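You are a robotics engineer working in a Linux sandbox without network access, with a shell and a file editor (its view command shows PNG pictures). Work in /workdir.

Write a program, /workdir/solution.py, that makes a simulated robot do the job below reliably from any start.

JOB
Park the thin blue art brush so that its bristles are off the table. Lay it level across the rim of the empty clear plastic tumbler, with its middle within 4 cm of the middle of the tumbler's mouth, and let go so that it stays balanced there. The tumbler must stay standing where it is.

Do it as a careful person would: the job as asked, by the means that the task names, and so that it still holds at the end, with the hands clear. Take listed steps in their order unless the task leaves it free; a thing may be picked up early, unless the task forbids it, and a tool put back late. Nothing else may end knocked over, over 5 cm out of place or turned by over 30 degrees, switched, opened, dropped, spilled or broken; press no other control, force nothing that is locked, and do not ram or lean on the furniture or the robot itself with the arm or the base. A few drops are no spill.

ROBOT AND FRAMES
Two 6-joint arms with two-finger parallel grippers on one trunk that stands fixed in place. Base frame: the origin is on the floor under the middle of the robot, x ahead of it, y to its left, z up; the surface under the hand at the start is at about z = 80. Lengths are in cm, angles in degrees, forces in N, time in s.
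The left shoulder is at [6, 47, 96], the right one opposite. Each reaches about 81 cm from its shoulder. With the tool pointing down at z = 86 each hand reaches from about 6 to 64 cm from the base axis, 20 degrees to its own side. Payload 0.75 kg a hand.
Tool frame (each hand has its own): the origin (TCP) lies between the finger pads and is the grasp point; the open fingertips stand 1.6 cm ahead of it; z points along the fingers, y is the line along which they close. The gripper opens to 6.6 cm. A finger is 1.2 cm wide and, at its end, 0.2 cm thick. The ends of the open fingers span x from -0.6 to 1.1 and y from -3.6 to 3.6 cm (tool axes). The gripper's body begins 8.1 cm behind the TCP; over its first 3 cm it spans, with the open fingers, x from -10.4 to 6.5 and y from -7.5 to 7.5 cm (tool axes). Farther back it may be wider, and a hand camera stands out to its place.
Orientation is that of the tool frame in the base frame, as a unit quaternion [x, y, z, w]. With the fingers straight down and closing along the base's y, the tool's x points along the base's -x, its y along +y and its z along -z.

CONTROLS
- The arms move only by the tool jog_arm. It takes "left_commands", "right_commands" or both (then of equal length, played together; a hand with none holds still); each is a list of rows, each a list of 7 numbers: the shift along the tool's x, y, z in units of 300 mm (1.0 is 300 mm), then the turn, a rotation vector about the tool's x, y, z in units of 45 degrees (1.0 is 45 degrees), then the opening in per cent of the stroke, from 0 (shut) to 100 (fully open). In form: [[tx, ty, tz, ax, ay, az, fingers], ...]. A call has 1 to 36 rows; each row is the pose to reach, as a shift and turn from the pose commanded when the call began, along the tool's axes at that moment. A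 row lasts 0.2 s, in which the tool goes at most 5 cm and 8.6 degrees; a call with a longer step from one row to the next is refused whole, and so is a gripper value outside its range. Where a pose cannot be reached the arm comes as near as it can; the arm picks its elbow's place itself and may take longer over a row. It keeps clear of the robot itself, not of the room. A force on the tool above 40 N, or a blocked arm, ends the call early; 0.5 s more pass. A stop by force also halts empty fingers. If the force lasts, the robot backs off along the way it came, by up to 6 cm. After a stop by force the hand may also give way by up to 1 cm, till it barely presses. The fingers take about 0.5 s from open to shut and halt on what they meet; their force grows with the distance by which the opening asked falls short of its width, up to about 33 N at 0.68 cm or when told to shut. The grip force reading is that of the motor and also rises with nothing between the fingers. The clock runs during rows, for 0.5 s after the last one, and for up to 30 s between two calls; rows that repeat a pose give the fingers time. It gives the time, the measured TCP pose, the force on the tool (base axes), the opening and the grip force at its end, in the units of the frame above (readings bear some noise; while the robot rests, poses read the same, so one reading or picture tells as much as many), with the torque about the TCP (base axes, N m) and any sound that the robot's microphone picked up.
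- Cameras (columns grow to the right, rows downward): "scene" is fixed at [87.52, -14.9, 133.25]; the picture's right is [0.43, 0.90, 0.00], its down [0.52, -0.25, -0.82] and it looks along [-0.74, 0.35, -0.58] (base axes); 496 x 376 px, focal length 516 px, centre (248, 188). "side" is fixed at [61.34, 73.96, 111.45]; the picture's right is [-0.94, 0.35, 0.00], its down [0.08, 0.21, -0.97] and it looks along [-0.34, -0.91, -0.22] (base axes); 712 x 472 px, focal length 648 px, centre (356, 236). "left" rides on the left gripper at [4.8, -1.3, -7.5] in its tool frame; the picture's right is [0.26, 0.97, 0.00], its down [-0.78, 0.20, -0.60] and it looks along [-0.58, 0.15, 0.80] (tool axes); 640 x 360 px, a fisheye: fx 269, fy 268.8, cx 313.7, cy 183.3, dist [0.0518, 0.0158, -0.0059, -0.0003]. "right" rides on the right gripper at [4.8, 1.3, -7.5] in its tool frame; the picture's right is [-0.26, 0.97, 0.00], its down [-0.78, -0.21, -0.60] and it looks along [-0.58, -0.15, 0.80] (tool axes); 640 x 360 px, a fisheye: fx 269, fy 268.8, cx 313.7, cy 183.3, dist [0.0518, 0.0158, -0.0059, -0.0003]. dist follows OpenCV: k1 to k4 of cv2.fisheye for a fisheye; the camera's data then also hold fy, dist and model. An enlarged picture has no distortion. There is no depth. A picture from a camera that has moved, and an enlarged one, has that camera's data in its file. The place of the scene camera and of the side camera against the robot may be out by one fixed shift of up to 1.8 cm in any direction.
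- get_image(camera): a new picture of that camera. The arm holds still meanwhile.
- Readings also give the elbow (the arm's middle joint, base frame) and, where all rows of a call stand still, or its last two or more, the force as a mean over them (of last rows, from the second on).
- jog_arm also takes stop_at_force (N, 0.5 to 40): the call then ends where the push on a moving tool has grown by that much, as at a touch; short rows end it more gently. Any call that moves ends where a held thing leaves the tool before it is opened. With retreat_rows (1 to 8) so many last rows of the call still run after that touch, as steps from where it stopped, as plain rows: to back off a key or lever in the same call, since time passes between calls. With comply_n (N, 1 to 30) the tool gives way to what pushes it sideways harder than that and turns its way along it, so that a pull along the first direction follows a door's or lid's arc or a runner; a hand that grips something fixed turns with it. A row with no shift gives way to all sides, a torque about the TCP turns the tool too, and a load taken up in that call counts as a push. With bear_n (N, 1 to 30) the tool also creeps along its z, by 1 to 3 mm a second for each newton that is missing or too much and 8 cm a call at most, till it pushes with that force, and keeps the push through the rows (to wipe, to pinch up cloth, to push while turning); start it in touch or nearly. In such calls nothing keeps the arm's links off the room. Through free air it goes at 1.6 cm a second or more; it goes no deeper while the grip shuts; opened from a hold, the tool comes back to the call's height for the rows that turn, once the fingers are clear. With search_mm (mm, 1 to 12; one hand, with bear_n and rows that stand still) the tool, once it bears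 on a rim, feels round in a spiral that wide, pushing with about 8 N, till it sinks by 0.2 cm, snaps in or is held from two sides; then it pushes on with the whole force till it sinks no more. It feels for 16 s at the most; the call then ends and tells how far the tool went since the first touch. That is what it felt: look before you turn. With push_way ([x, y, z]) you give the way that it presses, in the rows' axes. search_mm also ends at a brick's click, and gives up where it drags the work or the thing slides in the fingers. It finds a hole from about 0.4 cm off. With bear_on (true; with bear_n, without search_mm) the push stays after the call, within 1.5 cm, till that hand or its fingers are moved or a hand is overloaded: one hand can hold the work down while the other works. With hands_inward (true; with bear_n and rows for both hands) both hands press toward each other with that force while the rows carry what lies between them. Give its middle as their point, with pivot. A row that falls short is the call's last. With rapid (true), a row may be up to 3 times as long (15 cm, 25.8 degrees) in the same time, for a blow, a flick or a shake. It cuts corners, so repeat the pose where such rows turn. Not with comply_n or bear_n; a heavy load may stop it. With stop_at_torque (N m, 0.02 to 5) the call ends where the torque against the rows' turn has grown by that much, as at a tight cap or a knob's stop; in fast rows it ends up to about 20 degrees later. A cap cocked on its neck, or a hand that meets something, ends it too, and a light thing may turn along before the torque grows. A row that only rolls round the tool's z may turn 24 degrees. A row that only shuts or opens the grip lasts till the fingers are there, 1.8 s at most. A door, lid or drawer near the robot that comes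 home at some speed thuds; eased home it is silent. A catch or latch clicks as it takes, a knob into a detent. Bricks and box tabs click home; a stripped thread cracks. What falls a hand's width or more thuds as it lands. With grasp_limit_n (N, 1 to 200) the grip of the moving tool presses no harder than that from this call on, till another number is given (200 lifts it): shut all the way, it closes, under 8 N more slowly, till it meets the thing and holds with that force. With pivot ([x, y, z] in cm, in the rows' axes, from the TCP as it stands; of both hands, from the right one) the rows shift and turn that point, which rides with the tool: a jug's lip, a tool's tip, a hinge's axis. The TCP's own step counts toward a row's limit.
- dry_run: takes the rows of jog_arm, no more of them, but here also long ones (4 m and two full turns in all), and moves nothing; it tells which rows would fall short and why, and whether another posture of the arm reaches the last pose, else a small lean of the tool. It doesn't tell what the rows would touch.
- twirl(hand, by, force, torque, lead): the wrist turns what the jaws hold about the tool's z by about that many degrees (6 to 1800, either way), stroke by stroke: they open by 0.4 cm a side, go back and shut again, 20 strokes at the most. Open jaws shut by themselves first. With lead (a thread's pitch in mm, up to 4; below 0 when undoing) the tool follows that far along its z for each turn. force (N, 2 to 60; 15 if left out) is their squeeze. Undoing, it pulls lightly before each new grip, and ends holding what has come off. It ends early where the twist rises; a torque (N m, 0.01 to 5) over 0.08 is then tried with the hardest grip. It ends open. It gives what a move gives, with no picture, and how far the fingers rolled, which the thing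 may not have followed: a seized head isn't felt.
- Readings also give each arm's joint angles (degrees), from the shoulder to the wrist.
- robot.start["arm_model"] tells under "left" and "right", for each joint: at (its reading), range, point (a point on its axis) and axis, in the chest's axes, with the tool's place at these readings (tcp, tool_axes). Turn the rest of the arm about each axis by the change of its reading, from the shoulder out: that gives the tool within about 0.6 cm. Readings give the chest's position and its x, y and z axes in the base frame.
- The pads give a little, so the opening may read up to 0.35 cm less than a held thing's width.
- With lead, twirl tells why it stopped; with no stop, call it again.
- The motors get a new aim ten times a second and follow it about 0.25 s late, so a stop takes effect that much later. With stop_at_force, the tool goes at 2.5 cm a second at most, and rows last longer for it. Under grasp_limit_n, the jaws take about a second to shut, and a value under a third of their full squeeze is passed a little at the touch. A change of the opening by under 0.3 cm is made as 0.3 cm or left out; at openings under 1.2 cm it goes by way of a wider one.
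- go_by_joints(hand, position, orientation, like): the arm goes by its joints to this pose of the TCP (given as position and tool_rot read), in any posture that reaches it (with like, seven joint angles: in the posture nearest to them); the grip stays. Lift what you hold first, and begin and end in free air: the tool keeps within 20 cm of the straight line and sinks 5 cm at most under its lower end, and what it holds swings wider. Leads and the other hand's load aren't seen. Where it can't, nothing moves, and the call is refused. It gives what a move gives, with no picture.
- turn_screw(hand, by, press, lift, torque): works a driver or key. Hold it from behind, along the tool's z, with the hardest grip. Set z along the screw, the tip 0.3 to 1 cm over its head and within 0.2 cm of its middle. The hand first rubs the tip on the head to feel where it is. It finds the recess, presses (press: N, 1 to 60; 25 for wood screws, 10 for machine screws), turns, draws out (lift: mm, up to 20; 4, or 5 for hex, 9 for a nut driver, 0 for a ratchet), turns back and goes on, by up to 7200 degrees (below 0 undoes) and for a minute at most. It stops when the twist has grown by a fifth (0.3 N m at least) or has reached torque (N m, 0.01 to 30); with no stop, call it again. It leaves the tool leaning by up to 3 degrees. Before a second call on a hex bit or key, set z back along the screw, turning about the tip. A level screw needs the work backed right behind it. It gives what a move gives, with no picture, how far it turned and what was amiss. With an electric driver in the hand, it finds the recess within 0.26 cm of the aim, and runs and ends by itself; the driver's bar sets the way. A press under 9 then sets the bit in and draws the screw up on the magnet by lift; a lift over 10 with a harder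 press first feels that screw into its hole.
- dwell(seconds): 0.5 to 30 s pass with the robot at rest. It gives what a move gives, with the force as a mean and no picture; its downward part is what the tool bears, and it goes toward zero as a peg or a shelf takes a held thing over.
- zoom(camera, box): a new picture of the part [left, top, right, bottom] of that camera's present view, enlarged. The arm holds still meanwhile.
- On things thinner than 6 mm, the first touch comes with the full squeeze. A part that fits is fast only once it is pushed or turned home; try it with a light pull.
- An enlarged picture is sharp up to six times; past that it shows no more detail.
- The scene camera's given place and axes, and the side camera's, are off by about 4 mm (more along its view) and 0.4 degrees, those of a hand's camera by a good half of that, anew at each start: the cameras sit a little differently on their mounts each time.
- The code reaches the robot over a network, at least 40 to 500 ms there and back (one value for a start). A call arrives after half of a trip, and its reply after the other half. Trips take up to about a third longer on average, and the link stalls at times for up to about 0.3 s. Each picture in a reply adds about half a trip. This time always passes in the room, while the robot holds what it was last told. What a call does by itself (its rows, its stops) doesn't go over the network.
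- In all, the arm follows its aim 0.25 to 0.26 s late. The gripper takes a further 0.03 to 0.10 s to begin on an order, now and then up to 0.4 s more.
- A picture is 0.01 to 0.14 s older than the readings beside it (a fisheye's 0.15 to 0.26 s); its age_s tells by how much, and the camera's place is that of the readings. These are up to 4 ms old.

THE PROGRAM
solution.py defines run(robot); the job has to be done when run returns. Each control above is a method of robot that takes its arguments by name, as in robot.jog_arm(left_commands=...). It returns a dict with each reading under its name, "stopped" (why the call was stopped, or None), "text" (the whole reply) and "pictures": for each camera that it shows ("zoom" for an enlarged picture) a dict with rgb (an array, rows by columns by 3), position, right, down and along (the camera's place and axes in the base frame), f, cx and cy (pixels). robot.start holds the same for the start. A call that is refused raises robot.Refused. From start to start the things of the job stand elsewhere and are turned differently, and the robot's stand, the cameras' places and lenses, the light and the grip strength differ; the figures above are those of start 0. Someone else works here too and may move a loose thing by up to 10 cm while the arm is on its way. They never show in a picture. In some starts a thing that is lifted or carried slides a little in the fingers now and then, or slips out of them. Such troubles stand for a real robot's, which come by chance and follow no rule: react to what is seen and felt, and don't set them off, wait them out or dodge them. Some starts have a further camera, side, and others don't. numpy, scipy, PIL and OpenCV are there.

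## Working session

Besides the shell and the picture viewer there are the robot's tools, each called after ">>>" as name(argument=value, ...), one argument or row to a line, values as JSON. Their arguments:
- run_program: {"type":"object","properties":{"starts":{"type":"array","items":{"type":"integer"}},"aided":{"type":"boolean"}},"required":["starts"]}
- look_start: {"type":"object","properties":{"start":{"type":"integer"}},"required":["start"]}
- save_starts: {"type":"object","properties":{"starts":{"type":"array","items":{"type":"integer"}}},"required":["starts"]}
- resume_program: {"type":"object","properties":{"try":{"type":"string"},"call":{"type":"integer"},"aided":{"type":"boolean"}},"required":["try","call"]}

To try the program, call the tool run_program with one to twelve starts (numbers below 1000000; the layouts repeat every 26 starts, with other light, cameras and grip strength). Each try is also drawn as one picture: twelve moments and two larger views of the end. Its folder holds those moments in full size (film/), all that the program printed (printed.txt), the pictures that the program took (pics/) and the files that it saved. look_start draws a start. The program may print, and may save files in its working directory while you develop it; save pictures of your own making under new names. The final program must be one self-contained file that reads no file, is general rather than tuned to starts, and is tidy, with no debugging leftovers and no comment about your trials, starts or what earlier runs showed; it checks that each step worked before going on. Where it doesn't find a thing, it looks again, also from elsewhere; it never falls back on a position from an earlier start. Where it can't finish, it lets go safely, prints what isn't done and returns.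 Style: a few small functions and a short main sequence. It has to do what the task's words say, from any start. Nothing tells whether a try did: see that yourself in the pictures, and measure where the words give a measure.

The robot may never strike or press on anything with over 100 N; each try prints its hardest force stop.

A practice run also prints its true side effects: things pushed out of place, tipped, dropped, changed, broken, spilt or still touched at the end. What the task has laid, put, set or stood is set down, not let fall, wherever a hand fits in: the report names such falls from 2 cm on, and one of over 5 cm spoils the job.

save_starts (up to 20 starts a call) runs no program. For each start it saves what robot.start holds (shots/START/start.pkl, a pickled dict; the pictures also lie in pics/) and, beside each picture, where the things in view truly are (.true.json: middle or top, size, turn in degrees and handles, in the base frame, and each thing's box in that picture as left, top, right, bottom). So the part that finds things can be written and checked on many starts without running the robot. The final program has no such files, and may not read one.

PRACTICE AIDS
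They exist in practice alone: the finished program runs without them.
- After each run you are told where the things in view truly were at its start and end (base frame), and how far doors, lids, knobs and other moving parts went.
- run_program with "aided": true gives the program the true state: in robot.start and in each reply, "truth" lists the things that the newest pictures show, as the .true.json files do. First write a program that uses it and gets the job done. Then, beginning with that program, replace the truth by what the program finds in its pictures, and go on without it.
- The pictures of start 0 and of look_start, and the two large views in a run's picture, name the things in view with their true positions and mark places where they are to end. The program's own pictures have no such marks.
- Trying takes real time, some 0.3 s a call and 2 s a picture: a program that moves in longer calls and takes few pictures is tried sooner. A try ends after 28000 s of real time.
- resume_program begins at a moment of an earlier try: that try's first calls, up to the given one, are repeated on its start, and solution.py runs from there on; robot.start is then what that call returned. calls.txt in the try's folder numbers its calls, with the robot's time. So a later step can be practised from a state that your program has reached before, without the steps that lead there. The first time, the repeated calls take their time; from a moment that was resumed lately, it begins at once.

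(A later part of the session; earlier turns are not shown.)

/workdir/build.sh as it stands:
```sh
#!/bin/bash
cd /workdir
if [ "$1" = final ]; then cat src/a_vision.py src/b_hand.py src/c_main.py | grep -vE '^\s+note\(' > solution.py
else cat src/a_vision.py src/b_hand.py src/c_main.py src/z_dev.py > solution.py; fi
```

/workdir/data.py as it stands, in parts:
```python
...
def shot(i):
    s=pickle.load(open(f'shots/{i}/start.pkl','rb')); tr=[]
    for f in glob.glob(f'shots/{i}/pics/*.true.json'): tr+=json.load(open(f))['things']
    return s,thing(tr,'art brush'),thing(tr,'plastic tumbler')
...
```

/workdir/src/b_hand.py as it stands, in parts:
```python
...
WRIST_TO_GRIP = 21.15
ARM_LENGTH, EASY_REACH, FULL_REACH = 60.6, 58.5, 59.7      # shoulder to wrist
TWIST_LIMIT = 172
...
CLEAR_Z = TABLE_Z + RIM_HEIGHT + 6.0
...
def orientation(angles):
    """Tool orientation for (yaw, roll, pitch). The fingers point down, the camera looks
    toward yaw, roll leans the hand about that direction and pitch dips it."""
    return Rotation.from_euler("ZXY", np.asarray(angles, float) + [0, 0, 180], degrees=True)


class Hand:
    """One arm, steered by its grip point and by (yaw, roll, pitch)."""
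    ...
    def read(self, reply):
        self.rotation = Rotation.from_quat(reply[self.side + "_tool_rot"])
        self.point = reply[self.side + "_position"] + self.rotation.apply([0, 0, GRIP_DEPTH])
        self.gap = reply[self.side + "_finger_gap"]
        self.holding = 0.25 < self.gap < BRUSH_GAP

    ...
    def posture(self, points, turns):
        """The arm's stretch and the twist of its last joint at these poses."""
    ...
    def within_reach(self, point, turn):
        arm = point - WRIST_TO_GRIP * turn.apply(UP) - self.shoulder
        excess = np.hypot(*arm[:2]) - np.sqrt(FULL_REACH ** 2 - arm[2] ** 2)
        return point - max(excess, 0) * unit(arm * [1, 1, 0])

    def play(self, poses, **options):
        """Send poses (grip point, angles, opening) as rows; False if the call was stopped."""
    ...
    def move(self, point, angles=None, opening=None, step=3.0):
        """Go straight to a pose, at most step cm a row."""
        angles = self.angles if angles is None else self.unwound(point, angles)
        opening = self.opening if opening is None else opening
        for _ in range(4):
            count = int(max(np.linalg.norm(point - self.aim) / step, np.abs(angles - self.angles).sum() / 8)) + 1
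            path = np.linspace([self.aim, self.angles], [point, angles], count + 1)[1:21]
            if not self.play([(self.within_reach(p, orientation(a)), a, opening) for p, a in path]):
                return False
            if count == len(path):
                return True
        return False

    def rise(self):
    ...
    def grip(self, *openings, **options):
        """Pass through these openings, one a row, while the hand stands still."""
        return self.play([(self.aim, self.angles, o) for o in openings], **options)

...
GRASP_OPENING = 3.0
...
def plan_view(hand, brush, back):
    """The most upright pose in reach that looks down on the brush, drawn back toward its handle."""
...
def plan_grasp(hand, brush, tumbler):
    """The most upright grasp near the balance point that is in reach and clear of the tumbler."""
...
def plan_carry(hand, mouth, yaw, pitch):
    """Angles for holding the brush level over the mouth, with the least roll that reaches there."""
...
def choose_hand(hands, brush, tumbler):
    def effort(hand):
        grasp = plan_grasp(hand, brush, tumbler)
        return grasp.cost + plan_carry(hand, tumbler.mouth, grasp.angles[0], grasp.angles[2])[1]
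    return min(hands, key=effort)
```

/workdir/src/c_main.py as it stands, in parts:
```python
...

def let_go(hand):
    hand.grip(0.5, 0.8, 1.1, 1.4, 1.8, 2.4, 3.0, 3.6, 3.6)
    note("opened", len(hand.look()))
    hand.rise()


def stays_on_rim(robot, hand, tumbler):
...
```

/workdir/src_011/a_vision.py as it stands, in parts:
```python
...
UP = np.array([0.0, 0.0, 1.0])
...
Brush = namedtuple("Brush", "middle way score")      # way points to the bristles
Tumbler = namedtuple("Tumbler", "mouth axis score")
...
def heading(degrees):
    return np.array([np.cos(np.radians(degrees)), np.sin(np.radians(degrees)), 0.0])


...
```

>>> run_program(
  starts=[52,57,31,83,61,62,63,64],
  aided=true,
)

```text
start 52: the program ran to its end; ended at 95 s after 41 calls; force stops 0; side effects: none; picture: runs/016_start52/film.png
truly, at the start (base frame, cm): art brush middle [33.4, 9.7, 80.5], turned -92.0 degrees; plastic tumbler middle [52.5, 13.8, 83.6], turned -97.0 degrees; pink-tipped cup-p stirring stick middle [74.0, 27.8, 85.6], turned 132.0 degrees; paint cup middle [72.8, 29.1, 83.7], turned -90.0 degrees; yellow-tipped cup-p stirring stick middle [74.4, 34.9, 85.4], turned 36.0 degrees; orange-tipped cup-g stirring stick middle [73.4, 17.3, 85.6], turned 99.0 degrees; paint cup middle [73.1, 18.9, 83.7], turned -90.0 degrees; paint cup middle [75.6, 35.8, 83.7], turned -90.0 degrees
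truly, at the end (base frame, cm): art brush middle [53.3, 13.4, 87.7], turned -93.0 degrees; plastic tumbler middle [52.5, 13.8, 83.6], turned -97.0 degrees
Done: the brush lies across the tumbler's rim.

start 57: the program ran to its end; ended at 98 s after 41 calls; force stops 0; side effects: none; picture: runs/016_start57/film.png
truly, at the start (base frame, cm): art brush middle [25.2, 3.2, 80.5], turned -96.0 degrees; plastic tumbler middle [37.3, 2.9, 83.6], turned 47.0 degrees; orange-tipped cup-g stirring stick middle [68.4, 12.3, 85.6], turned 99.0 degrees; pink-tipped cup-p stirring stick middle [69.0, 22.8, 85.6], turned 132.0 degrees; paint cup middle [67.8, 24.1, 83.7], turned -90.0 degrees; paint cup middle [68.1, 13.9, 83.7], turned -90.0 degrees; paint cup middle [67.1, 5.3, 83.7], turned -90.0 degrees; yellow-tipped cup-p stirring stick middle [69.4, 29.9, 85.4], turned 36.0 degrees; pink-tipped cup-g stirring stick middle [65.8, -1.1, 85.4], turned -12.0 degrees; paint cup middle [70.6, 30.8, 83.7], turned -90.0 degrees; paint cup middle [67.3, -1.4, 83.7], turned -90.0 degrees; paint cup middle [69.7, 38.0, 83.7], turned -90.0 degrees; orange-tipped cup-p stirring stick middle [71.0, 38.7, 85.4], turned -150.0 degrees; orange-tipped cup-l stirring stick middle [66.6, -7.9, 85.4], turned -9.0 degrees; paper cup middle [76.4, 11.6, 83.1], turned -82.0 degrees; paper cup middle [77.4, 18.8, 83.1], turned -58.0 degrees
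truly, at the end (base frame, cm): art brush middle [37.9, 3.4, 87.6], turned -96.0 degrees; plastic tumbler middle [37.3, 2.9, 83.6], turned 47.0 degrees
Done: the brush lies across the tumbler's rim.

start 31: the program ran to its end; ended at 77 s after 33 calls; force stops 0; side effects: none; picture: runs/016_start31/film.png
truly, at the start (base frame, cm): art brush middle [25.2, 3.2, 80.5], turned -96.0 degrees; plastic tumbler middle [37.3, 2.9, 83.6], turned 47.0 degrees; orange-tipped cup-l stirring stick middle [66.6, -7.9, 85.4], turned -9.0 degrees; orange-tipped cup-g stirring stick middle [68.4, 12.3, 85.6], turned 99.0 degrees; pink-tipped cup-g stirring stick middle [65.8, -1.1, 85.4], turned -12.0 degrees; paint cup middle [67.1, 5.3, 83.7], turned -90.0 degrees; paint cup middle [68.1, 13.9, 83.7], turned -90.0 degrees; pink-tipped cup-l stirring stick middle [68.2, -22.5, 85.6], turned -93.0 degrees; paint cup middle [68.2, -15.0, 83.7], turned -90.0 degrees; yellow-tipped cup-l stirring stick middle [69.4, -14.2, 85.4], turned -147.0 degrees; paint cup middle [68.1, -8.1, 83.7], turned -90.0 degrees; pink-tipped cup-p stirring stick middle [69.0, 22.8, 85.6], turned 132.0 degrees; paint cup middle [67.8, 24.1, 83.7], turned -90.0 degrees; paint cup middle [67.3, -1.4, 83.7], turned -90.0 degrees; paint cup middle [68.1, -24.2, 83.7], turned -90.0 degrees; orange-tipped cup-a stirring stick middle [67.5, -31.1, 85.6], turned -108.0 degrees
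truly, at the end (base frame, cm): art brush middle [37.7, 3.2, 87.7], turned -97.0 degrees; plastic tumbler middle [37.3, 2.8, 83.6], turned 47.0 degrees
Done: the brush lies across the tumbler's rim.

start 83: the program ran to its end; ended at 66 s after 31 calls; force stops 0; side effects: none; picture: runs/016_start83/film.png
truly, at the start (base frame, cm): art brush middle [25.2, 3.2, 80.5], turned -96.0 degrees; plastic tumbler middle [37.3, 2.9, 83.6], turned 47.0 degrees; orange-tipped cup-g stirring stick middle [68.4, 12.2, 85.6], turned 99.0 degrees; paint cup middle [68.1, 13.9, 83.7], turned -90.0 degrees; pink-tipped cup-p stirring stick middle [69.0, 22.8, 85.6], turned 132.0 degrees; paint cup middle [67.1, 5.3, 83.7], turned -90.0 degrees; paint cup middle [67.8, 24.0, 83.7], turned -90.0 degrees; pink-tipped cup-g stirring stick middle [65.8, -1.1, 85.4], turned -12.0 degrees; yellow-tipped cup-p stirring stick middle [69.4, 29.9, 85.4], turned 36.0 degrees; paint cup middle [67.3, -1.4, 83.7], turned -90.0 degrees; orange-tipped cup-l stirring stick middle [66.6, -7.9, 85.4], turned -9.0 degrees; paint cup middle [70.6, 30.8, 83.7], turned -90.0 degrees; paint cup middle [68.1, -8.1, 83.7], turned -90.0 degrees; paint cup middle [68.2, -15.0, 83.7], turned -90.0 degrees; yellow-tipped cup-l stirring stick middle [69.4, -14.2, 85.4], turned -147.0 degrees; pink-tipped cup-l stirring stick middle [68.2, -22.5, 85.6], turned -93.0 degrees
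truly, at the end (base frame, cm): art brush middle [38.5, 3.1, 87.7], turned -96.0 degrees; plastic tumbler middle [37.3, 2.9, 83.6], turned 47.0 degrees
Done: the brush lies across the tumbler's rim.

start 61: the program ran to its end; ended at 73 s after 33 calls; force stops 1, the hardest at 40 N; side effects: none; picture: runs/016_start61/film.png
truly, at the start (base frame, cm): art brush middle [43.4, -14.3, 80.5], turned -176.0 degrees; plastic tumbler middle [53.6, -1.8, 83.6], turned 165.0 degrees; orange-tipped cup-a stirring stick middle [72.5, -36.1, 85.6], turned -108.0 degrees; pink-tipped cup-l stirring stick middle [73.2, -27.5, 85.6], turned -93.0 degrees; paint cup middle [72.0, -37.7, 83.7], turned -90.0 degrees; paint cup middle [73.1, -29.2, 83.7], turned -90.0 degrees; paint cup middle [73.2, -20.0, 83.7], turned -90.0 degrees; yellow-tipped cup-a stirring stick middle [73.5, -44.8, 85.6], turned -114.0 degrees; yellow-tipped cup-l stirring stick middle [74.4, -19.2, 85.4], turned -147.0 degrees; orange-tipped cup-l stirring stick middle [71.6, -12.9, 85.4], turned -9.0 degrees; paint cup middle [72.8, -46.3, 83.7], turned -90.0 degrees; paint cup middle [73.1, -13.1, 83.7], turned -90.0 degrees; pink-tipped cup-a stirring stick middle [73.6, -52.5, 85.4], turned -168.0 degrees; pink-tipped cup-g stirring stick middle [70.8, -6.1, 85.4], turned -12.0 degrees; paint cup middle [72.2, -52.8, 83.7], turned -90.0 degrees; paint cup middle [72.3, -6.4, 83.7], turned -90.0 degrees
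truly, at the end (base frame, cm): art brush middle [54.6, -1.5, 87.6], turned 131.0 degrees; plastic tumbler middle [53.6, -1.8, 83.6], turned 164.0 degrees
Done: the brush lies across the tumbler's rim.

start 62: the program ran to its end; ended at 107 s after 55 calls; force stops 0; side effects: none; picture: runs/016_start62/film.png
truly, at the start (base frame, cm): art brush middle [35.3, -13.3, 80.5], turned 56.0 degrees; plastic tumbler middle [49.0, -5.0, 83.6], turned -90.0 degrees; orange-tipped cup-g stirring stick middle [68.4, 7.2, 85.6], turned 99.0 degrees; paint cup middle [67.1, 0.3, 83.7], turned -90.0 degrees; paint cup middle [68.1, 8.9, 83.7], turned -90.0 degrees; pink-tipped cup-g stirring stick middle [65.8, -6.1, 85.4], turned -12.0 degrees; pink-tipped cup-p stirring stick middle [69.0, 17.8, 85.6], turned 132.0 degrees; paint cup middle [67.8, 19.0, 83.7], turned -90.0 degrees; paint cup middle [67.3, -6.4, 83.7], turned -90.0 degrees; pink-tipped cup-l stirring stick middle [68.2, -27.5, 85.6], turned -93.0 degrees; orange-tipped cup-l stirring stick middle [66.6, -12.9, 85.4], turned -9.0 degrees; yellow-tipped cup-p stirring stick middle [69.4, 24.9, 85.4], turned 36.0 degrees; orange-tipped cup-a stirring stick middle [67.5, -36.1, 85.6], turned -108.0 degrees; paint cup middle [68.2, -20.0, 83.7], turned -90.0 degrees; yellow-tipped cup-l stirring stick middle [69.4, -19.2, 85.4], turned -147.0 degrees; paint cup middle [68.1, -29.2, 83.7], turned -90.0 degrees
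truly, at the end (base frame, cm): art brush middle [48.9, -5.0, 87.7], turned 52.0 degrees; plastic tumbler middle [49.2, -4.9, 83.6], turned -90.0 degrees
Done: the brush lies across the tumbler's rim.

start 63: the program ran to its end; ended at 78 s after 32 calls; force stops 0; side effects: none; picture: runs/016_start63/film.png
truly, at the start (base frame, cm): art brush middle [34.7, -2.3, 80.5], turned 105.0 degrees; plastic tumbler middle [46.6, -1.7, 83.6], turned -26.0 degrees; orange-tipped cup-l stirring stick middle [66.6, -17.9, 85.4], turned -9.0 degrees; pink-tipped cup-g stirring stick middle [65.8, -11.1, 85.4], turned -12.0 degrees; paint cup middle [68.1, -18.1, 83.7], turned -90.0 degrees; paint cup middle [68.2, -25.0, 83.7], turned -90.0 degrees; paint cup middle [67.3, -11.4, 83.7], turned -90.0 degrees; yellow-tipped cup-l stirring stick middle [69.4, -24.2, 85.4], turned -147.0 degrees; pink-tipped cup-l stirring stick middle [68.2, -32.5, 85.6], turned -93.0 degrees; paint cup middle [68.1, -34.2, 83.7], turned -90.0 degrees; paint cup middle [67.1, -4.7, 83.7], turned -90.0 degrees; orange-tipped cup-a stirring stick middle [67.5, -41.1, 85.6], turned -108.0 degrees; paint cup middle [67.0, -42.7, 83.7], turned -90.0 degrees; orange-tipped cup-g stirring stick middle [68.4, 2.2, 85.6], turned 99.0 degrees; paint cup middle [68.1, 3.9, 83.7], turned -90.0 degrees; paper cup middle [76.4, -14.1, 83.1], turned -75.0 degrees
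truly, at the end (base frame, cm): art brush middle [47.2, -2.0, 87.7], turned 121.0 degrees; plastic tumbler middle [46.6, -1.7, 83.6], turned -26.0 degrees
Done: the brush lies across the tumbler's rim.

start 64: the program ran to its end; ended at 76 s after 32 calls; force stops 0; side effects: none; picture: runs/016_start64/film.png
truly, at the start (base frame, cm): art brush middle [33.3, 10.3, 80.5], turned 79.0 degrees; plastic tumbler middle [44.7, 10.5, 83.6], turned 31.0 degrees; pink-tipped cup-g stirring stick middle [65.8, -1.1, 85.4], turned -12.0 degrees; orange-tipped cup-l stirring stick middle [66.6, -7.9, 85.4], turned -9.0 degrees; paint cup middle [67.3, -1.4, 83.7], turned -90.0 degrees; paint cup middle [67.1, 5.3, 83.7], turned -90.0 degrees; paint cup middle [68.1, -8.1, 83.7], turned -90.0 degrees
truly, at the end (base frame, cm): art brush middle [44.7, 9.8, 87.7], turned 78.0 degrees; plastic tumbler middle [44.7, 10.5, 83.6], turned 31.0 degrees
Done: the brush lies across the tumbler's rim.
```

```bash
cd /workdir && grep -B3 -A4 "stopped in" runs/016_start61/out.txt | cut -c1-260; python3 - <<'E'
import pickle
L=pickle.load(open('runs/016_start61/log.pkl','rb'))
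for n,k,r in L:
    if n=='jog_arm' and r['stopped']: print(r['stopped']); print([len(v) for v in k.values() if isinstance(v,list)])
E
sed -n '/# down/,/# closed/p' runs/016_start57/out.txt | cut -c1-110; python3 rep.py 016 | cut -c1-150
```

```text
  img right art [54.6, -1.5, 87.6] y131.0 z[87.1, 88.2] pla [53.6, -1.8, 83.6] y164.0 z[80.0, 87.3]
  # opened 12
r t61.0 n5 [53.89, -2.12, 92.63] gap 3.62 F[-11.5, -10.3, -8.6] j7 -95.3   
r t62.1 n4 [53.06, -2.87, 93.58] gap 6.59 F[-25.0, -23.7, -6.4] j7 -95.0  stopped in row 3 (right hand): the force on the tool passed its limit at 40 N (the reading stops so far: 1, the hardest at 40 N
  img right art [54.6, -1.5, 87.6] y131.0 z[87.1, 88.2] pla [53.6, -1.8, 83.6] y164.0 z[80.0, 87.3]
  # rests ([54.01 -2.25 86.30] [-0.03 0.08 1.00] 0.73) ([55.24 -2.19 86.75] [-0.74 0.67 0.00] 5.86) [1.24 0.06 0.45]
r t72.0 n20 [25.74, -37.88, 104.06] gap 6.59 F[11.3, 6.2, 5.2] j7 18.5   stops so far: 1, the hardest at 40 N
r t72.8 n1 [24.38, -39.79, 104.66] gap 6.59 F[11.2, 5.1, 5.8] j7 20.8   stops so far: 1, the hardest at 40 N
stopped in row 3 (right hand): the force on the tool passed its limit at 40 N (the readings are from after the stop); the commanded pose is now the measured one
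[4]
  # down ([24.74 2.85 80.45] [-0.03 -1.00 -0.00] 7.18) [-0.01 0.00 -0.00]
l t39.3 n4 [24.65, 2.27, 81.63] gap 2.69 F[-1.4, -3.1, 9.9] j7 -26.5   
l t40.6 n1 [24.61, 2.28, 81.65] gap 2.63 F[-0.1, -3.1, 5.8] j7 -26.3   
l t41.9 n1 [24.5, 2.31, 81.66] gap 2.41 F[-3.2, 1.8, 0.7] j7 -26.2   
l t42.7 n1 [24.13, 2.36, 81.67] gap 1.65 F[-2.5, -2.4, -1.2] j7 -26.4   
l t44.5 n6 [24.09, 2.35, 81.67] gap 1.54 F[-1.9, -2.5, 13.9] j7 -26.3 bear  
l t50.7 n4 [24.06, 2.35, 81.67] gap 1.46 F[-5.7, 5.8, 10.9] j7 -26.2   
l t51.5 n1 [24.06, 2.36, 81.67] gap 1.46 F[-6.7, 6.2, 6.4] j7 -26.2   
l t52.4 n1 [24.04, 2.36, 81.68] gap 1.43 F[-4.6, 0.3, 3.0] j7 -26.2   
l t53.5 n1 [23.89, 2.38, 81.7] gap 0.81 F[-1.0, -4.1, 0.0] j7 -26.8   
  img left art [24.2, 3.4, 80.4] y-97.0 z[79.6, 81.2] pla [37.3, 2.9, 83.6] y47.0 z[80.0, 87.3]
  # closed (0.53 0.00) (0.53 0.25) 0.63
016_start31 off 0.6 z 87.7 Tmove 0.1 t76 surv 1 high 1 grasp 1 carry 1 lay 5 rests 2 G 0 0 C 0 0 Tmin 0.71 | Done: the brush lies across th
016_start52 off 0.9 z 87.7 Tmove 0.0 t95 surv 4 high 1 grasp 1 carry 1 lay 5 rests 2 G 0 0 C 4 0 Tmin 0.69 | Done: the brush lies across th
016_start57 off 0.8 z 87.6 Tmove 0.0 t98 surv 1 high 1 grasp 1 carry 1 lay 4 rests 4 G 0 0 C 0 -0 Tmin 0.68 | Done: the brush lies across th
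016_start61 off 1.0 z 87.6 Tmove 0.0 t73 surv 1 high 1 grasp 1 carry 1 lay 4 rests 2 G 0 0 C -26 -0 Tmin 0.56 | Done: the brush lies across th stopped
016_start62 off 0.3 z 87.7 Tmove 0.2 t107 surv 2 high 2 grasp 2 carry 1 lay 8 rests 2 G 0 0,0 -15 C 0 -15 Tmin 0.54 | Done: the brush lies across th
016_start63 off 0.7 z 87.7 Tmove 0.0 t77 surv 1 high 1 grasp 1 carry 1 lay 4 rests 2 G 0 0 C -15 -0 Tmin 0.74 | Done: the brush lies across th
016_start64 off 0.7 z 87.7 Tmove 0.0 t75 surv 1 high 1 grasp 1 carry 1 lay 4 rests 2 G 0 0 C 0 0 Tmin 0.69 | Done: the brush lies across th
016_start83 off 1.2 z 87.7 Tmove 0.0 t66 surv 1 high 1 grasp 1 carry 1 lay 4 rests 2 G 0 0 C 0 0 Tmin 0.65 | Done: the brush lies across th
```

```bash
cd /workdir && cat > t_stretch.py <<'E'
import glob,pickle,numpy as np
exec(open('src/a_vision.py').read()+open('src/b_hand.py').read())
rows=[]
for d in sorted(glob.glob('runs/009_start*')+glob.glob('runs/01[0156]_start*')):
    L=pickle.load(open(d+'/log.pkl','rb'))
    class R: start=L[0][2]
    H={s:Hand(R,s) for s in('left','right')}
    for n,k,r in L:
        if n=='jog_arm':
            sd='left' if 'left_commands' in k else 'right'; h=H[sd]; h.read(r)
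            if h.point[2]>83: rows.append((h.posture(h.point,h.rotation)[0][0],np.linalg.norm(r[sd+'_contact_force']),r[sd+'_joint angles'][3]))
rows=np.array(rows)
for a,b in zip([40,50,53,55,56,57,57.5,58,58.5,59,59.5],[50,53,55,56,57,57.5,58,58.5,59,59.5,61]):
    m=(rows[:,0]>=a)&(rows[:,0]<b)
    if m.any(): print(a,b,m.sum(),'F med %.0f p90 %.0f max %.0f'%(np.median(rows[m,1]),np.percentile(rows[m,1],90),rows[m,1].max()),'elbow %.0f'%np.median(rows[m,2]))
E
python3 t_stretch.py
```

```text
40 50 109 F med 8 p90 17 max 22 elbow 85
50 53 115 F med 9 p90 20 max 24 elbow 74
53 55 100 F med 17 p90 24 max 29 elbow 65
55 56 64 F med 14 p90 27 max 30 elbow 59
56 57 85 F med 18 p90 28 max 33 elbow 53
57 57.5 57 F med 17 p90 29 max 35 elbow 50
57.5 58 66 F med 15 p90 29 max 32 elbow 46
58 58.5 83 F med 13 p90 31 max 37 elbow 43
58.5 59 71 F med 22 p90 35 max 37 elbow 40
59 59.5 27 F med 20 p90 34 max 38 elbow 35
59.5 61 57 F med 21 p90 33 max 38 elbow 30
```

```bash
cd /workdir && python3 - <<'E'
def sub(path, a, b):
    s=open(path).read(); assert s.count(a)==1,(path,a,s.count(a)); open(path,'w').write(s.replace(a,b))
H='src/b_hand.py'; M='src/c_main.py'
sub(H,'60.6, 58.5, 59.7','60.6, 57.5, 59.0')
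sub(H,'''        """Go straight to a pose, at most step cm a row."""''','''        """Go straight to a pose, at most step cm a row; True if the hand got there."""''')
sub(H,'''            if not self.play([(self.within_reach(p, orientation(a)), a, opening) for p, a in path]):
                return False
            if count == len(path):
                return True
        return False
''','''            played = self.play([(self.within_reach(p, orientation(a)), a, opening) for p, a in path])
            if played and count == len(path):
                return True
            # High up there is nothing to meet: a stop there is the friction of the stretched arm.
            if not played and self.point[2] < CLEAR_Z - 3:
                break
        return np.linalg.norm(self.point - self.within_reach(point, orientation(angles))) < 2.5
''')
sub(M,'''def let_go(hand):
    hand.grip(0.5, 0.8, 1.1, 1.4, 1.8, 2.4, 3.0, 3.6, 3.6)
''','''def let_go(hand):
    """Open the fingers gently and rise straight up."""
    hand.grip(0.5, 0.8, 1.1, 1.4, 1.8, 2.4, 3.0, 3.6, 3.6)
    if hand.gap < GRASP_OPENING:
        hand.grip(3.6, 3.6)
''')
E
cat > t_plan.py <<'E'
from data import *
exec(open('src/a_vision.py').read()+open('src/b_hand.py').read())
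for i in range(26):
    s,b,t=shot(i)
    class R: start=s
    hands=[Hand(R,'left'),Hand(R,'right')]
    B=Brush(np.r_[b['centre'][:2],80.45],heading(b['yaw']),9); T=Tumbler(np.r_[t['centre'][:2],87.3],UP,1)
    h=choose_hand(hands,B,T); g=plan_grasp(h,B,T); a,c=plan_carry(h,T.mouth,g.angles[0],g.angles[2]); v=plan_view(h,B,1.5)
    print(i,h.side[0],b['centre'][:2],t['centre'][:2],'view',v[1][1:],'grasp',g.angles.round(),'room %.1f'%g.room,'carry',a.round(),'%.1f'%c)
E
python3 t_plan.py
```

```text
0 l [33.4, 9.7] [52.5, 13.8] view [0. 0.] grasp [-92.   0.   0.] room 7.3 carry [-111.    8.    0.] 0.5
1 r [39.6, -12.9] [47.5, 0.6] view [0. 0.] grasp [-153.    0.    0.] room 4.6 carry [139. -24.   0.] 3.9
2 l [34.5, 19.0] [44.9, 9.3] view [0. 0.] grasp [90.  0.  0.] room 3.9 carry [91.  0.  0.] 0.0
3 r [34.8, -8.7] [47.3, -7.7] view [0. 0.] grasp [82.  0.  0.] room 2.4 carry [109.  -8.   0.] 0.5
4 l [31.1, 2.7] [46.9, 4.1] view [0. 0.] grasp [148.   0.   0.] room 4.9 carry [-141.   14.    0.] 1.5
5 l [25.2, 3.2] [37.3, 2.9] view [0. 0.] grasp [-96.   0.   0.] room 2.4 carry [-95.   0.   0.] 0.0
6 l [34.5, 5.7] [52.4, 5.8] view [0. 0.] grasp [55.  0.  0.] room 5.7 carry [ 53. -21.   0.] 2.6
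7 l [32.3, 9.5] [45.5, 11.5] view [0. 0.] grasp [-112.    0.    0.] room 2.6 carry [-112.    0.    0.] 0.0
8 l [42.4, 0.5] [54.0, 5.0] view [-5. 10.] grasp [119.   0.   5.] room 2.6 carry [ 64. -24.   5.] 3.8
9 r [43.4, -14.3] [53.6, -1.8] view [0. 0.] grasp [-176.    0.    0.] room 5.4 carry [139. -30.   0.] 5.6
10 r [35.3, -13.3] [49.0, -5.0] view [0. 0.] grasp [56.  0.  0.] room 2.5 carry [129. -15.   0.] 1.8
11 r [34.7, -2.3] [46.6, -1.7] view [0. 0.] grasp [105.   0.   0.] room 2.4 carry [118. -18.   0.] 2.0
12 l [33.3, 10.3] [44.7, 10.5] view [0. 0.] grasp [79.  0.  0.] room 2.0 carry [77.  0.  0.] 0.0
13 l [33.1, 2.4] [47.3, 7.7] view [10.  5.] grasp [121.  10.   5.] room 1.7 carry [116.  -6.   5.] 0.3
14 r [32.2, 10.2] [38.8, -4.3] view [-15.  10.] grasp [-144.   -5.   15.] room 3.2 carry [217.   0.  15.] 0.0
15 l [33.5, -7.2] [46.7, 5.2] view [10. -5.] grasp [-98.   5. -10.] room 6.7 carry [-86.   4. -10.] 0.2
16 r [36.5, 1.9] [44.3, -6.5] view [ 0. -5.] grasp [90. -5.  0.] room 2.1 carry [97. -4.  0.] 0.2
17 r [42.4, 5.5] [45.6, -10.7] view [-20.   0.] grasp [174. -15.  10.] room 2.6 carry [143.   0.  10.] 0.2
18 r [37.4, -1.3] [49.0, -3.2] view [-5.  0.] grasp [74.  0.  0.] room 2.4 carry [116. -20.   0.] 2.5
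19 r [44.4, -12.9] [44.3, 7.6] view [0. 0.] grasp [19.  0.  0.] room 7.9 carry [-40.  33.   0.] 6.8
20 r [36.5, -2.6] [46.0, -3.0] view [0. 0.] grasp [105. -10.  10.] room 1.6 carry [138. -14.  10.] 1.3
21 l [33.8, 0.8] [45.2, 12.8] view [0. 0.] grasp [-67.   0.   0.] room 4.6 carry [-66.   0.   0.] 0.0
22 r [36.7, 10.2] [49.3, -2.1] view [-20.   0.] grasp [116. -15. -15.] room 4.4 carry [ 96. -15. -15.] 1.5
23 r [32.3, 8.8] [47.6, -0.4] view [-10.  -5.] grasp [122. -10. -10.] room 6.1 carry [123. -20. -10.] 2.3
24 l [30.5, 7.0] [44.5, 15.9] view [0. 0.] grasp [76.  0.  0.] room 4.9 carry [76.  0.  0.] 0.0
25 l [36.0, -9.7] [49.5, 0.5] view [-15.  15.] grasp [102.   0.  20.] room 3.2 carry [103. -15.  20.] 1.3
```

```bash
cd /workdir && ./build.sh && python3 -c "import ast;ast.parse(open('solution.py').read())"
```

```text
(no output)
```

>>> run_program(
  starts=[71,87,97,65,66,67,68,69,70,72,74,77],
  aided=true,
)

```text
start 71: the program ran to its end; ended at 68 s after 32 calls; force stops 0; side effects: none; picture: runs/017_start71/film.png
truly, at the start (base frame, cm): art brush middle [44.4, -12.9, 80.5], turned 19.0 degrees; plastic tumbler middle [44.3, 7.6, 83.6], turned 92.0 degrees; pink-tipped cup-g stirring stick middle [65.8, -1.1, 85.4], turned -12.0 degrees; orange-tipped cup-g stirring stick middle [68.4, 12.2, 85.6], turned 99.0 degrees; paint cup middle [67.1, 5.3, 83.7], turned -90.0 degrees; paint cup middle [68.1, 13.9, 83.7], turned -90.0 degrees; orange-tipped cup-l stirring stick middle [66.6, -7.9, 85.4], turned -9.0 degrees; paint cup middle [67.3, -1.4, 83.7], turned -90.0 degrees; pink-tipped cup-p stirring stick middle [69.0, 22.8, 85.6], turned 132.0 degrees; pink-tipped cup-l stirring stick middle [68.2, -22.5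, 85.6], turned -93.0 degrees; paint cup middle [67.8, 24.0, 83.7], turned -90.0 degrees; paint cup middle [68.2, -15.0, 83.7], turned -90.0 degrees; yellow-tipped cup-l stirring stick middle [69.4, -14.2, 85.4], turned -147.0 degrees; paint cup middle [68.1, -8.1, 83.7], turned -90.0 degrees; paint cup middle [68.1, -24.2, 83.7], turned -90.0 degrees; orange-tipped cup-a stirring stick middle [67.5, -31.1, 85.6], turned -108.0 degrees
truly, at the end (base frame, cm): art brush middle [44.1, 8.8, 87.6], turned -46.0 degrees; plastic tumbler middle [44.3, 7.6, 83.6], turned 91.0 degrees
Done: the brush lies across the tumbler's rim.

start 87: the program ran to its end; ended at 122 s after 60 calls; force stops 0; side effects: none; picture: runs/017_start87/film.png
truly, at the start (base frame, cm): art brush middle [43.4, -14.3, 80.5], turned -176.0 degrees; plastic tumbler middle [53.6, -1.8, 83.6], turned 165.0 degrees; orange-tipped cup-l stirring stick middle [71.6, -12.9, 85.4], turned -9.0 degrees; pink-tipped cup-l stirring stick middle [73.2, -27.5, 85.6], turned -93.0 degrees; paint cup middle [73.2, -20.0, 83.7], turned -90.0 degrees
truly, at the end (base frame, cm): art brush middle [53.9, -2.3, 87.6], turned 131.0 degrees; plastic tumbler middle [53.6, -1.8, 83.6], turned 165.0 degrees
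Done: the brush lies across the tumbler's rim.

start 97: the program ran to its end; ended at 73 s after 32 calls; force stops 0; side effects: none; picture: runs/017_start97/film.png
truly, at the start (base frame, cm): art brush middle [44.4, -12.9, 80.5], turned 19.0 degrees; plastic tumbler middle [44.3, 7.6, 83.6], turned 92.0 degrees; pink-tipped cup-l stirring stick middle [68.2, -22.5, 85.6], turned -93.0 degrees; orange-tipped cup-l stirring stick middle [66.6, -7.9, 85.4], turned -9.0 degrees; paint cup middle [68.2, -15.0, 83.7], turned -90.0 degrees; paint cup middle [68.1, -24.2, 83.7], turned -90.0 degrees; orange-tipped cup-a stirring stick middle [67.5, -31.1, 85.6], turned -108.0 degrees; yellow-tipped cup-l stirring stick middle [69.4, -14.2, 85.4], turned -147.0 degrees; paint cup middle [67.0, -32.7, 83.7], turned -90.0 degrees; paint cup middle [68.1, -8.1, 83.7], turned -90.0 degrees; pink-tipped cup-g stirring stick middle [65.8, -1.1, 85.4], turned -12.0 degrees; paint cup middle [67.3, -1.4, 83.7], turned -90.0 degrees; yellow-tipped cup-a stirring stick middle [68.5, -39.8, 85.6], turned -114.0 degrees; paint cup middle [67.8, -41.3, 83.7], turned -90.0 degrees; orange-tipped cup-g stirring stick middle [68.4, 12.3, 85.6], turned 99.0 degrees; paint cup middle [68.1, 13.9, 83.7], turned -90.0 degrees
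truly, at the end (base frame, cm): art brush middle [44.3, 8.5, 87.7], turned -45.0 degrees; plastic tumbler middle [44.3, 7.6, 83.6], turned 92.0 degrees
Done: the brush lies across the tumbler's rim.

start 65: the program ran to its end; ended at 71 s after 32 calls; force stops 0; side effects: none; picture: runs/017_start65/film.png
truly, at the start (base frame, cm): art brush middle [33.1, 2.4, 80.5], turned 121.0 degrees; plastic tumbler middle [47.3, 7.7, 83.6], turned -163.0 degrees; orange-tipped cup-l stirring stick middle [66.6, -7.9, 85.4], turned -9.0 degrees; pink-tipped cup-g stirring stick middle [65.8, -1.1, 85.4], turned -12.0 degrees; paint cup middle [68.1, -8.1, 83.7], turned -90.0 degrees; paint cup middle [68.2, -15.0, 83.7], turned -90.0 degrees; yellow-tipped cup-l stirring stick middle [69.4, -14.2, 85.4], turned -147.0 degrees; paint cup middle [67.3, -1.4, 83.7], turned -90.0 degrees; pink-tipped cup-l stirring stick middle [68.2, -22.5, 85.6], turned -93.0 degrees; paint cup middle [68.1, -24.2, 83.7], turned -90.0 degrees; paint cup middle [67.1, 5.3, 83.7], turned -90.0 degrees; orange-tipped cup-g stirring stick middle [68.4, 12.2, 85.6], turned 99.0 degrees; orange-tipped cup-a stirring stick middle [67.5, -31.1, 85.6], turned -108.0 degrees; pink-tipped cup-p stirring stick middle [69.0, 22.8, 85.6], turned 132.0 degrees; paint cup middle [68.1, 13.9, 83.7], turned -90.0 degrees; paint cup middle [67.8, 24.0, 83.7], turned -90.0 degrees
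truly, at the end (base frame, cm): art brush middle [47.7, 7.4, 87.7], turned 76.0 degrees; plastic tumbler middle [47.3, 7.7, 83.6], turned -163.0 degrees
Done: the brush lies across the tumbler's rim.

start 66: the program ran to its end; ended at 82 s after 36 calls; force stops 0; side effects: none; picture: runs/017_start66/film.png
truly, at the start (base frame, cm): art brush middle [32.2, 10.2, 80.5], turned -144.0 degrees; plastic tumbler middle [38.8, -4.3, 83.6], turned 143.0 degrees; orange-tipped cup-l stirring stick middle [66.6, -7.9, 85.4], turned -9.0 degrees; pink-tipped cup-g stirring stick middle [65.8, -1.1, 85.4], turned -12.0 degrees; paint cup middle [67.3, -1.4, 83.7], turned -90.0 degrees; paint cup middle [68.1, -8.1, 83.7], turned -90.0 degrees; paint cup middle [68.2, -15.0, 83.7], turned -90.0 degrees; yellow-tipped cup-l stirring stick middle [69.4, -14.2, 85.4], turned -147.0 degrees; paint cup middle [67.1, 5.3, 83.7], turned -90.0 degrees; pink-tipped cup-l stirring stick middle [68.2, -22.5, 85.6], turned -93.0 degrees; paint cup middle [68.1, -24.2, 83.7], turned -90.0 degrees; orange-tipped cup-g stirring stick middle [68.4, 12.3, 85.6], turned 99.0 degrees; orange-tipped cup-a stirring stick middle [67.5, -31.1, 85.6], turned -108.0 degrees; paint cup middle [68.1, 13.9, 83.7], turned -90.0 degrees; paint cup middle [67.0, -32.7, 83.7], turned -90.0 degrees
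truly, at the end (base frame, cm): art brush middle [38.8, -3.7, 87.7], turned -142.0 degrees; plastic tumbler middle [38.8, -4.3, 83.6], turned 143.0 degrees
Done: the brush lies across the tumbler's rim.

start 67: the program ran to its end; ended at 116 s after 56 calls; force stops 0; side effects: none; picture: runs/017_start67/film.png
truly, at the start (base frame, cm): art brush middle [33.5, -7.2, 80.5], turned -98.0 degrees; plastic tumbler middle [46.7, 5.2, 83.6], turned -73.0 degrees; orange-tipped cup-l stirring stick middle [66.6, -7.9, 85.4], turned -9.0 degrees; pink-tipped cup-l stirring stick middle [68.2, -22.5, 85.6], turned -93.0 degrees; paint cup middle [68.2, -15.0, 83.7], turned -90.0 degrees; yellow-tipped cup-l stirring stick middle [69.4, -14.2, 85.4], turned -147.0 degrees; pink-tipped cup-g stirring stick middle [65.8, -1.1, 85.4], turned -12.0 degrees; paint cup middle [68.1, -8.1, 83.7], turned -90.0 degrees; paint cup middle [68.1, -24.2, 83.7], turned -90.0 degrees; orange-tipped cup-a stirring stick middle [67.5, -31.1, 85.6], turned -108.0 degrees; paint cup middle [67.3, -1.4, 83.7], turned -90.0 degrees; paint cup middle [67.0, -32.7, 83.7], turned -90.0 degrees; paint cup middle [67.1, 5.3, 83.7], turned -90.0 degrees; orange-tipped cup-g stirring stick middle [68.4, 12.2, 85.6], turned 99.0 degrees; yellow-tipped cup-a stirring stick middle [68.5, -39.8, 85.6], turned -114.0 degrees; paint cup middle [68.1, 13.9, 83.7], turned -90.0 degrees
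truly, at the end (base frame, cm): art brush middle [46.8, 4.6, 87.7], turned -101.0 degrees; plastic tumbler middle [46.7, 5.2, 83.6], turned -72.0 degrees
Done: the brush lies across the tumbler's rim.

start 68: the program ran to its end; ended at 78 s after 35 calls; force stops 0; side effects: none; picture: runs/017_start68/film.png
truly, at the start (base frame, cm): art brush middle [36.5, 1.9, 80.5], turned 90.0 degrees; plastic tumbler middle [44.3, -6.5, 83.6], turned -11.0 degrees; orange-tipped cup-g stirring stick middle [68.4, 12.2, 85.6], turned 99.0 degrees; paint cup middle [68.1, 13.9, 83.7], turned -90.0 degrees; paint cup middle [67.1, 5.3, 83.7], turned -90.0 degrees; pink-tipped cup-g stirring stick middle [65.8, -1.1, 85.4], turned -12.0 degrees; pink-tipped cup-p stirring stick middle [69.0, 22.8, 85.6], turned 132.0 degrees; paint cup middle [67.8, 24.0, 83.7], turned -90.0 degrees; paint cup middle [67.3, -1.4, 83.7], turned -90.0 degrees; yellow-tipped cup-p stirring stick middle [69.4, 29.9, 85.4], turned 36.0 degrees; orange-tipped cup-l stirring stick middle [66.6, -7.9, 85.4], turned -9.0 degrees; paint cup middle [70.6, 30.8, 83.7], turned -90.0 degrees
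truly, at the end (base frame, cm): art brush middle [44.6, -6.5, 87.7], turned 94.0 degrees; plastic tumbler middle [44.3, -6.5, 83.6], turned -11.0 degrees
Done: the brush lies across the tumbler's rim.

start 69: the program ran to its end; ended at 86 s after 39 calls; force stops 0; side effects: none; picture: runs/017_start69/film.png
truly, at the start (base frame, cm): art brush middle [42.4, 5.5, 80.5], turned 174.0 degrees; plastic tumbler middle [45.6, -10.7, 83.6], turned -175.0 degrees; orange-tipped cup-g stirring stick middle [68.4, 7.2, 85.6], turned 99.0 degrees; pink-tipped cup-p stirring stick middle [69.0, 17.8, 85.6], turned 132.0 degrees; paint cup middle [67.8, 19.0, 83.7], turned -90.0 degrees; paint cup middle [68.1, 8.9, 83.7], turned -90.0 degrees; orange-tipped cup-l stirring stick middle [66.6, -12.9, 85.4], turned -9.0 degrees; pink-tipped cup-g stirring stick middle [65.8, -6.1, 85.4], turned -12.0 degrees; paint cup middle [67.1, 0.3, 83.7], turned -90.0 degrees; yellow-tipped cup-p stirring stick middle [69.4, 24.9, 85.4], turned 36.0 degrees; paint cup middle [68.1, -13.1, 83.7], turned -90.0 degrees; paint cup middle [68.2, -20.0, 83.7], turned -90.0 degrees; paint cup middle [67.3, -6.4, 83.7], turned -90.0 degrees; yellow-tipped cup-l stirring stick middle [69.4, -19.2, 85.4], turned -147.0 degrees; pink-tipped cup-l stirring stick middle [68.2, -27.5, 85.6], turned -93.0 degrees; paint cup middle [70.6, 25.8, 83.7], turned -90.0 degrees
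truly, at the end (base frame, cm): art brush middle [46.0, -10.5, 87.6], turned 137.0 degrees; plastic tumbler middle [45.6, -10.7, 83.6], turned -175.0 degrees
Done: the brush lies across the tumbler's rim.

start 70: the program ran to its end; ended at 68 s after 37 calls; force stops 0; side effects: none; picture: runs/017_start70/film.png
truly, at the start (base frame, cm): art brush middle [37.4, -1.3, 80.5], turned 74.0 degrees; plastic tumbler middle [49.0, -3.2, 83.6], turned 81.0 degrees; orange-tipped cup-g stirring stick middle [68.4, 12.2, 85.6], turned 99.0 degrees; orange-tipped cup-l stirring stick middle [66.6, -7.9, 85.4], turned -9.0 degrees; paint cup middle [68.1, 13.9, 83.7], turned -90.0 degrees; paint cup middle [67.1, 5.3, 83.7], turned -90.0 degrees; pink-tipped cup-g stirring stick middle [65.8, -1.1, 85.4], turned -12.0 degrees; pink-tipped cup-p stirring stick middle [69.0, 22.8, 85.6], turned 132.0 degrees; paint cup middle [67.8, 24.0, 83.7], turned -90.0 degrees; pink-tipped cup-l stirring stick middle [68.2, -22.5, 85.6], turned -93.0 degrees; paint cup middle [68.2, -15.0, 83.7], turned -90.0 degrees; yellow-tipped cup-l stirring stick middle [69.4, -14.2, 85.4], turned -147.0 degrees; paint cup middle [68.1, -8.1, 83.7], turned -90.0 degrees; paint cup middle [68.1, -24.2, 83.7], turned -90.0 degrees; orange-tipped cup-a stirring stick middle [67.5, -31.1, 85.6], turned -108.0 degrees; paint cup middle [67.3, -1.4, 83.7], turned -90.0 degrees
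truly, at the end (base frame, cm): art brush middle [49.9, -3.2, 87.7], turned 126.0 degrees; plastic tumbler middle [49.0, -3.2, 83.6], turned 81.0 degrees
Done: the brush lies across the tumbler's rim.

start 72: the program ran to its end; ended at 126 s after 55 calls; force stops 0; side effects: none; picture: runs/017_start72/film.png
truly, at the start (base frame, cm): art brush middle [36.5, -2.6, 80.5], turned 105.0 degrees; plastic tumbler middle [46.0, -3.0, 83.6], turned 85.0 degrees; orange-tipped cup-a stirring stick middle [67.5, -21.1, 85.6], turned -108.0 degrees; pink-tipped cup-g stirring stick middle [65.8, 8.9, 85.4], turned -12.0 degrees; paint cup middle [67.0, -22.7, 83.7], turned -90.0 degrees; pink-tipped cup-l stirring stick middle [68.2, -12.5, 85.6], turned -93.0 degrees; paint cup middle [68.1, -14.2, 83.7], turned -90.0 degrees; yellow-tipped cup-a stirring stick middle [68.5, -29.8, 85.6], turned -114.0 degrees; orange-tipped cup-l stirring stick middle [66.6, 2.1, 85.4], turned -9.0 degrees; paint cup middle [67.1, 15.3, 83.7], turned -90.0 degrees; paint cup middle [67.3, 8.6, 83.7], turned -90.0 degrees; paint cup middle [67.8, -31.3, 83.7], turned -90.0 degrees; paint cup middle [68.2, -5.0, 83.7], turned -90.0 degrees; orange-tipped cup-g stirring stick middle [68.4, 22.3, 85.6], turned 99.0 degrees; paint cup middle [68.1, 1.9, 83.7], turned -90.0 degrees; yellow-tipped cup-l stirring stick middle [69.4, -4.2, 85.4], turned -147.0 degrees
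truly, at the end (base frame, cm): art brush middle [47.1, -3.6, 87.7], turned 115.0 degrees; plastic tumbler middle [45.9, -3.0, 83.6], turned 85.0 degrees
Done: the brush lies across the tumbler's rim.

start 74: the program ran to its end; ended at 114 s after 47 calls; force stops 0; side effects: none; picture: runs/017_start74/film.png
truly, at the start (base frame, cm): art brush middle [36.7, 10.2, 80.5], turned 116.0 degrees; plastic tumbler middle [49.3, -2.1, 83.6], turned -1.0 degrees; yellow-tipped cup-p stirring stick middle [69.4, 29.9, 85.4], turned 36.0 degrees; pink-tipped cup-p stirring stick middle [69.0, 22.8, 85.6], turned 132.0 degrees; paint cup middle [67.8, 24.1, 83.7], turned -90.0 degrees; paint cup middle [70.6, 30.8, 83.7], turned -90.0 degrees; paint cup middle [69.7, 38.0, 83.7], turned -90.0 degrees; orange-tipped cup-p stirring stick middle [71.0, 38.7, 85.4], turned -150.0 degrees; orange-tipped cup-g stirring stick middle [68.4, 12.3, 85.6], turned 99.0 degrees; paint cup middle [68.1, 13.9, 83.7], turned -90.0 degrees; plastic tumbler middle [68.1, 46.0, 83.8], turned -90.0 degrees; paint cup middle [67.1, 5.3, 83.7], turned -90.0 degrees; paper cup middle [78.1, 34.4, 83.1], turned -70.0 degrees; paper cup middle [77.4, 18.8, 83.1], turned -58.0 degrees; pink-tipped cup-g stirring stick middle [65.8, -1.1, 85.4], turned -12.0 degrees; paper cup middle [76.4, 11.6, 83.1], turned -82.0 degrees
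truly, at the end (base frame, cm): art brush middle [49.5, -2.5, 87.6], turned 48.0 degrees; plastic tumbler middle [49.3, -2.1, 83.6], turned -1.0 degrees
Done: the brush lies across the tumbler's rim.

start 77: the program ran to its end; ended at 84 s after 39 calls; force stops 0; side effects: none; picture: runs/017_start77/film.png
truly, at the start (base frame, cm): art brush middle [36.0, -9.7, 80.5], turned 102.0 degrees; plastic tumbler middle [49.5, 0.5, 83.6], turned 0.0 degrees; pink-tipped cup-g stirring stick middle [70.8, -1.1, 85.4], turned -12.0 degrees; paint cup middle [72.1, 5.3, 83.7], turned -90.0 degrees; orange-tipped cup-g stirring stick middle [73.4, 12.2, 85.6], turned 99.0 degrees; paint cup middle [73.1, 13.9, 83.7], turned -90.0 degrees; paint cup middle [72.3, -1.4, 83.7], turned -90.0 degrees; paint cup middle [72.8, 24.0, 83.7], turned -90.0 degrees; pink-tipped cup-p stirring stick middle [74.0, 22.8, 85.6], turned 132.0 degrees
truly, at the end (base frame, cm): art brush middle [49.9, 0.3, 87.7], turned 82.0 degrees; plastic tumbler middle [49.5, 0.5, 83.6], turned 0.0 degrees
Done: the brush lies across the tumbler's rim.
```

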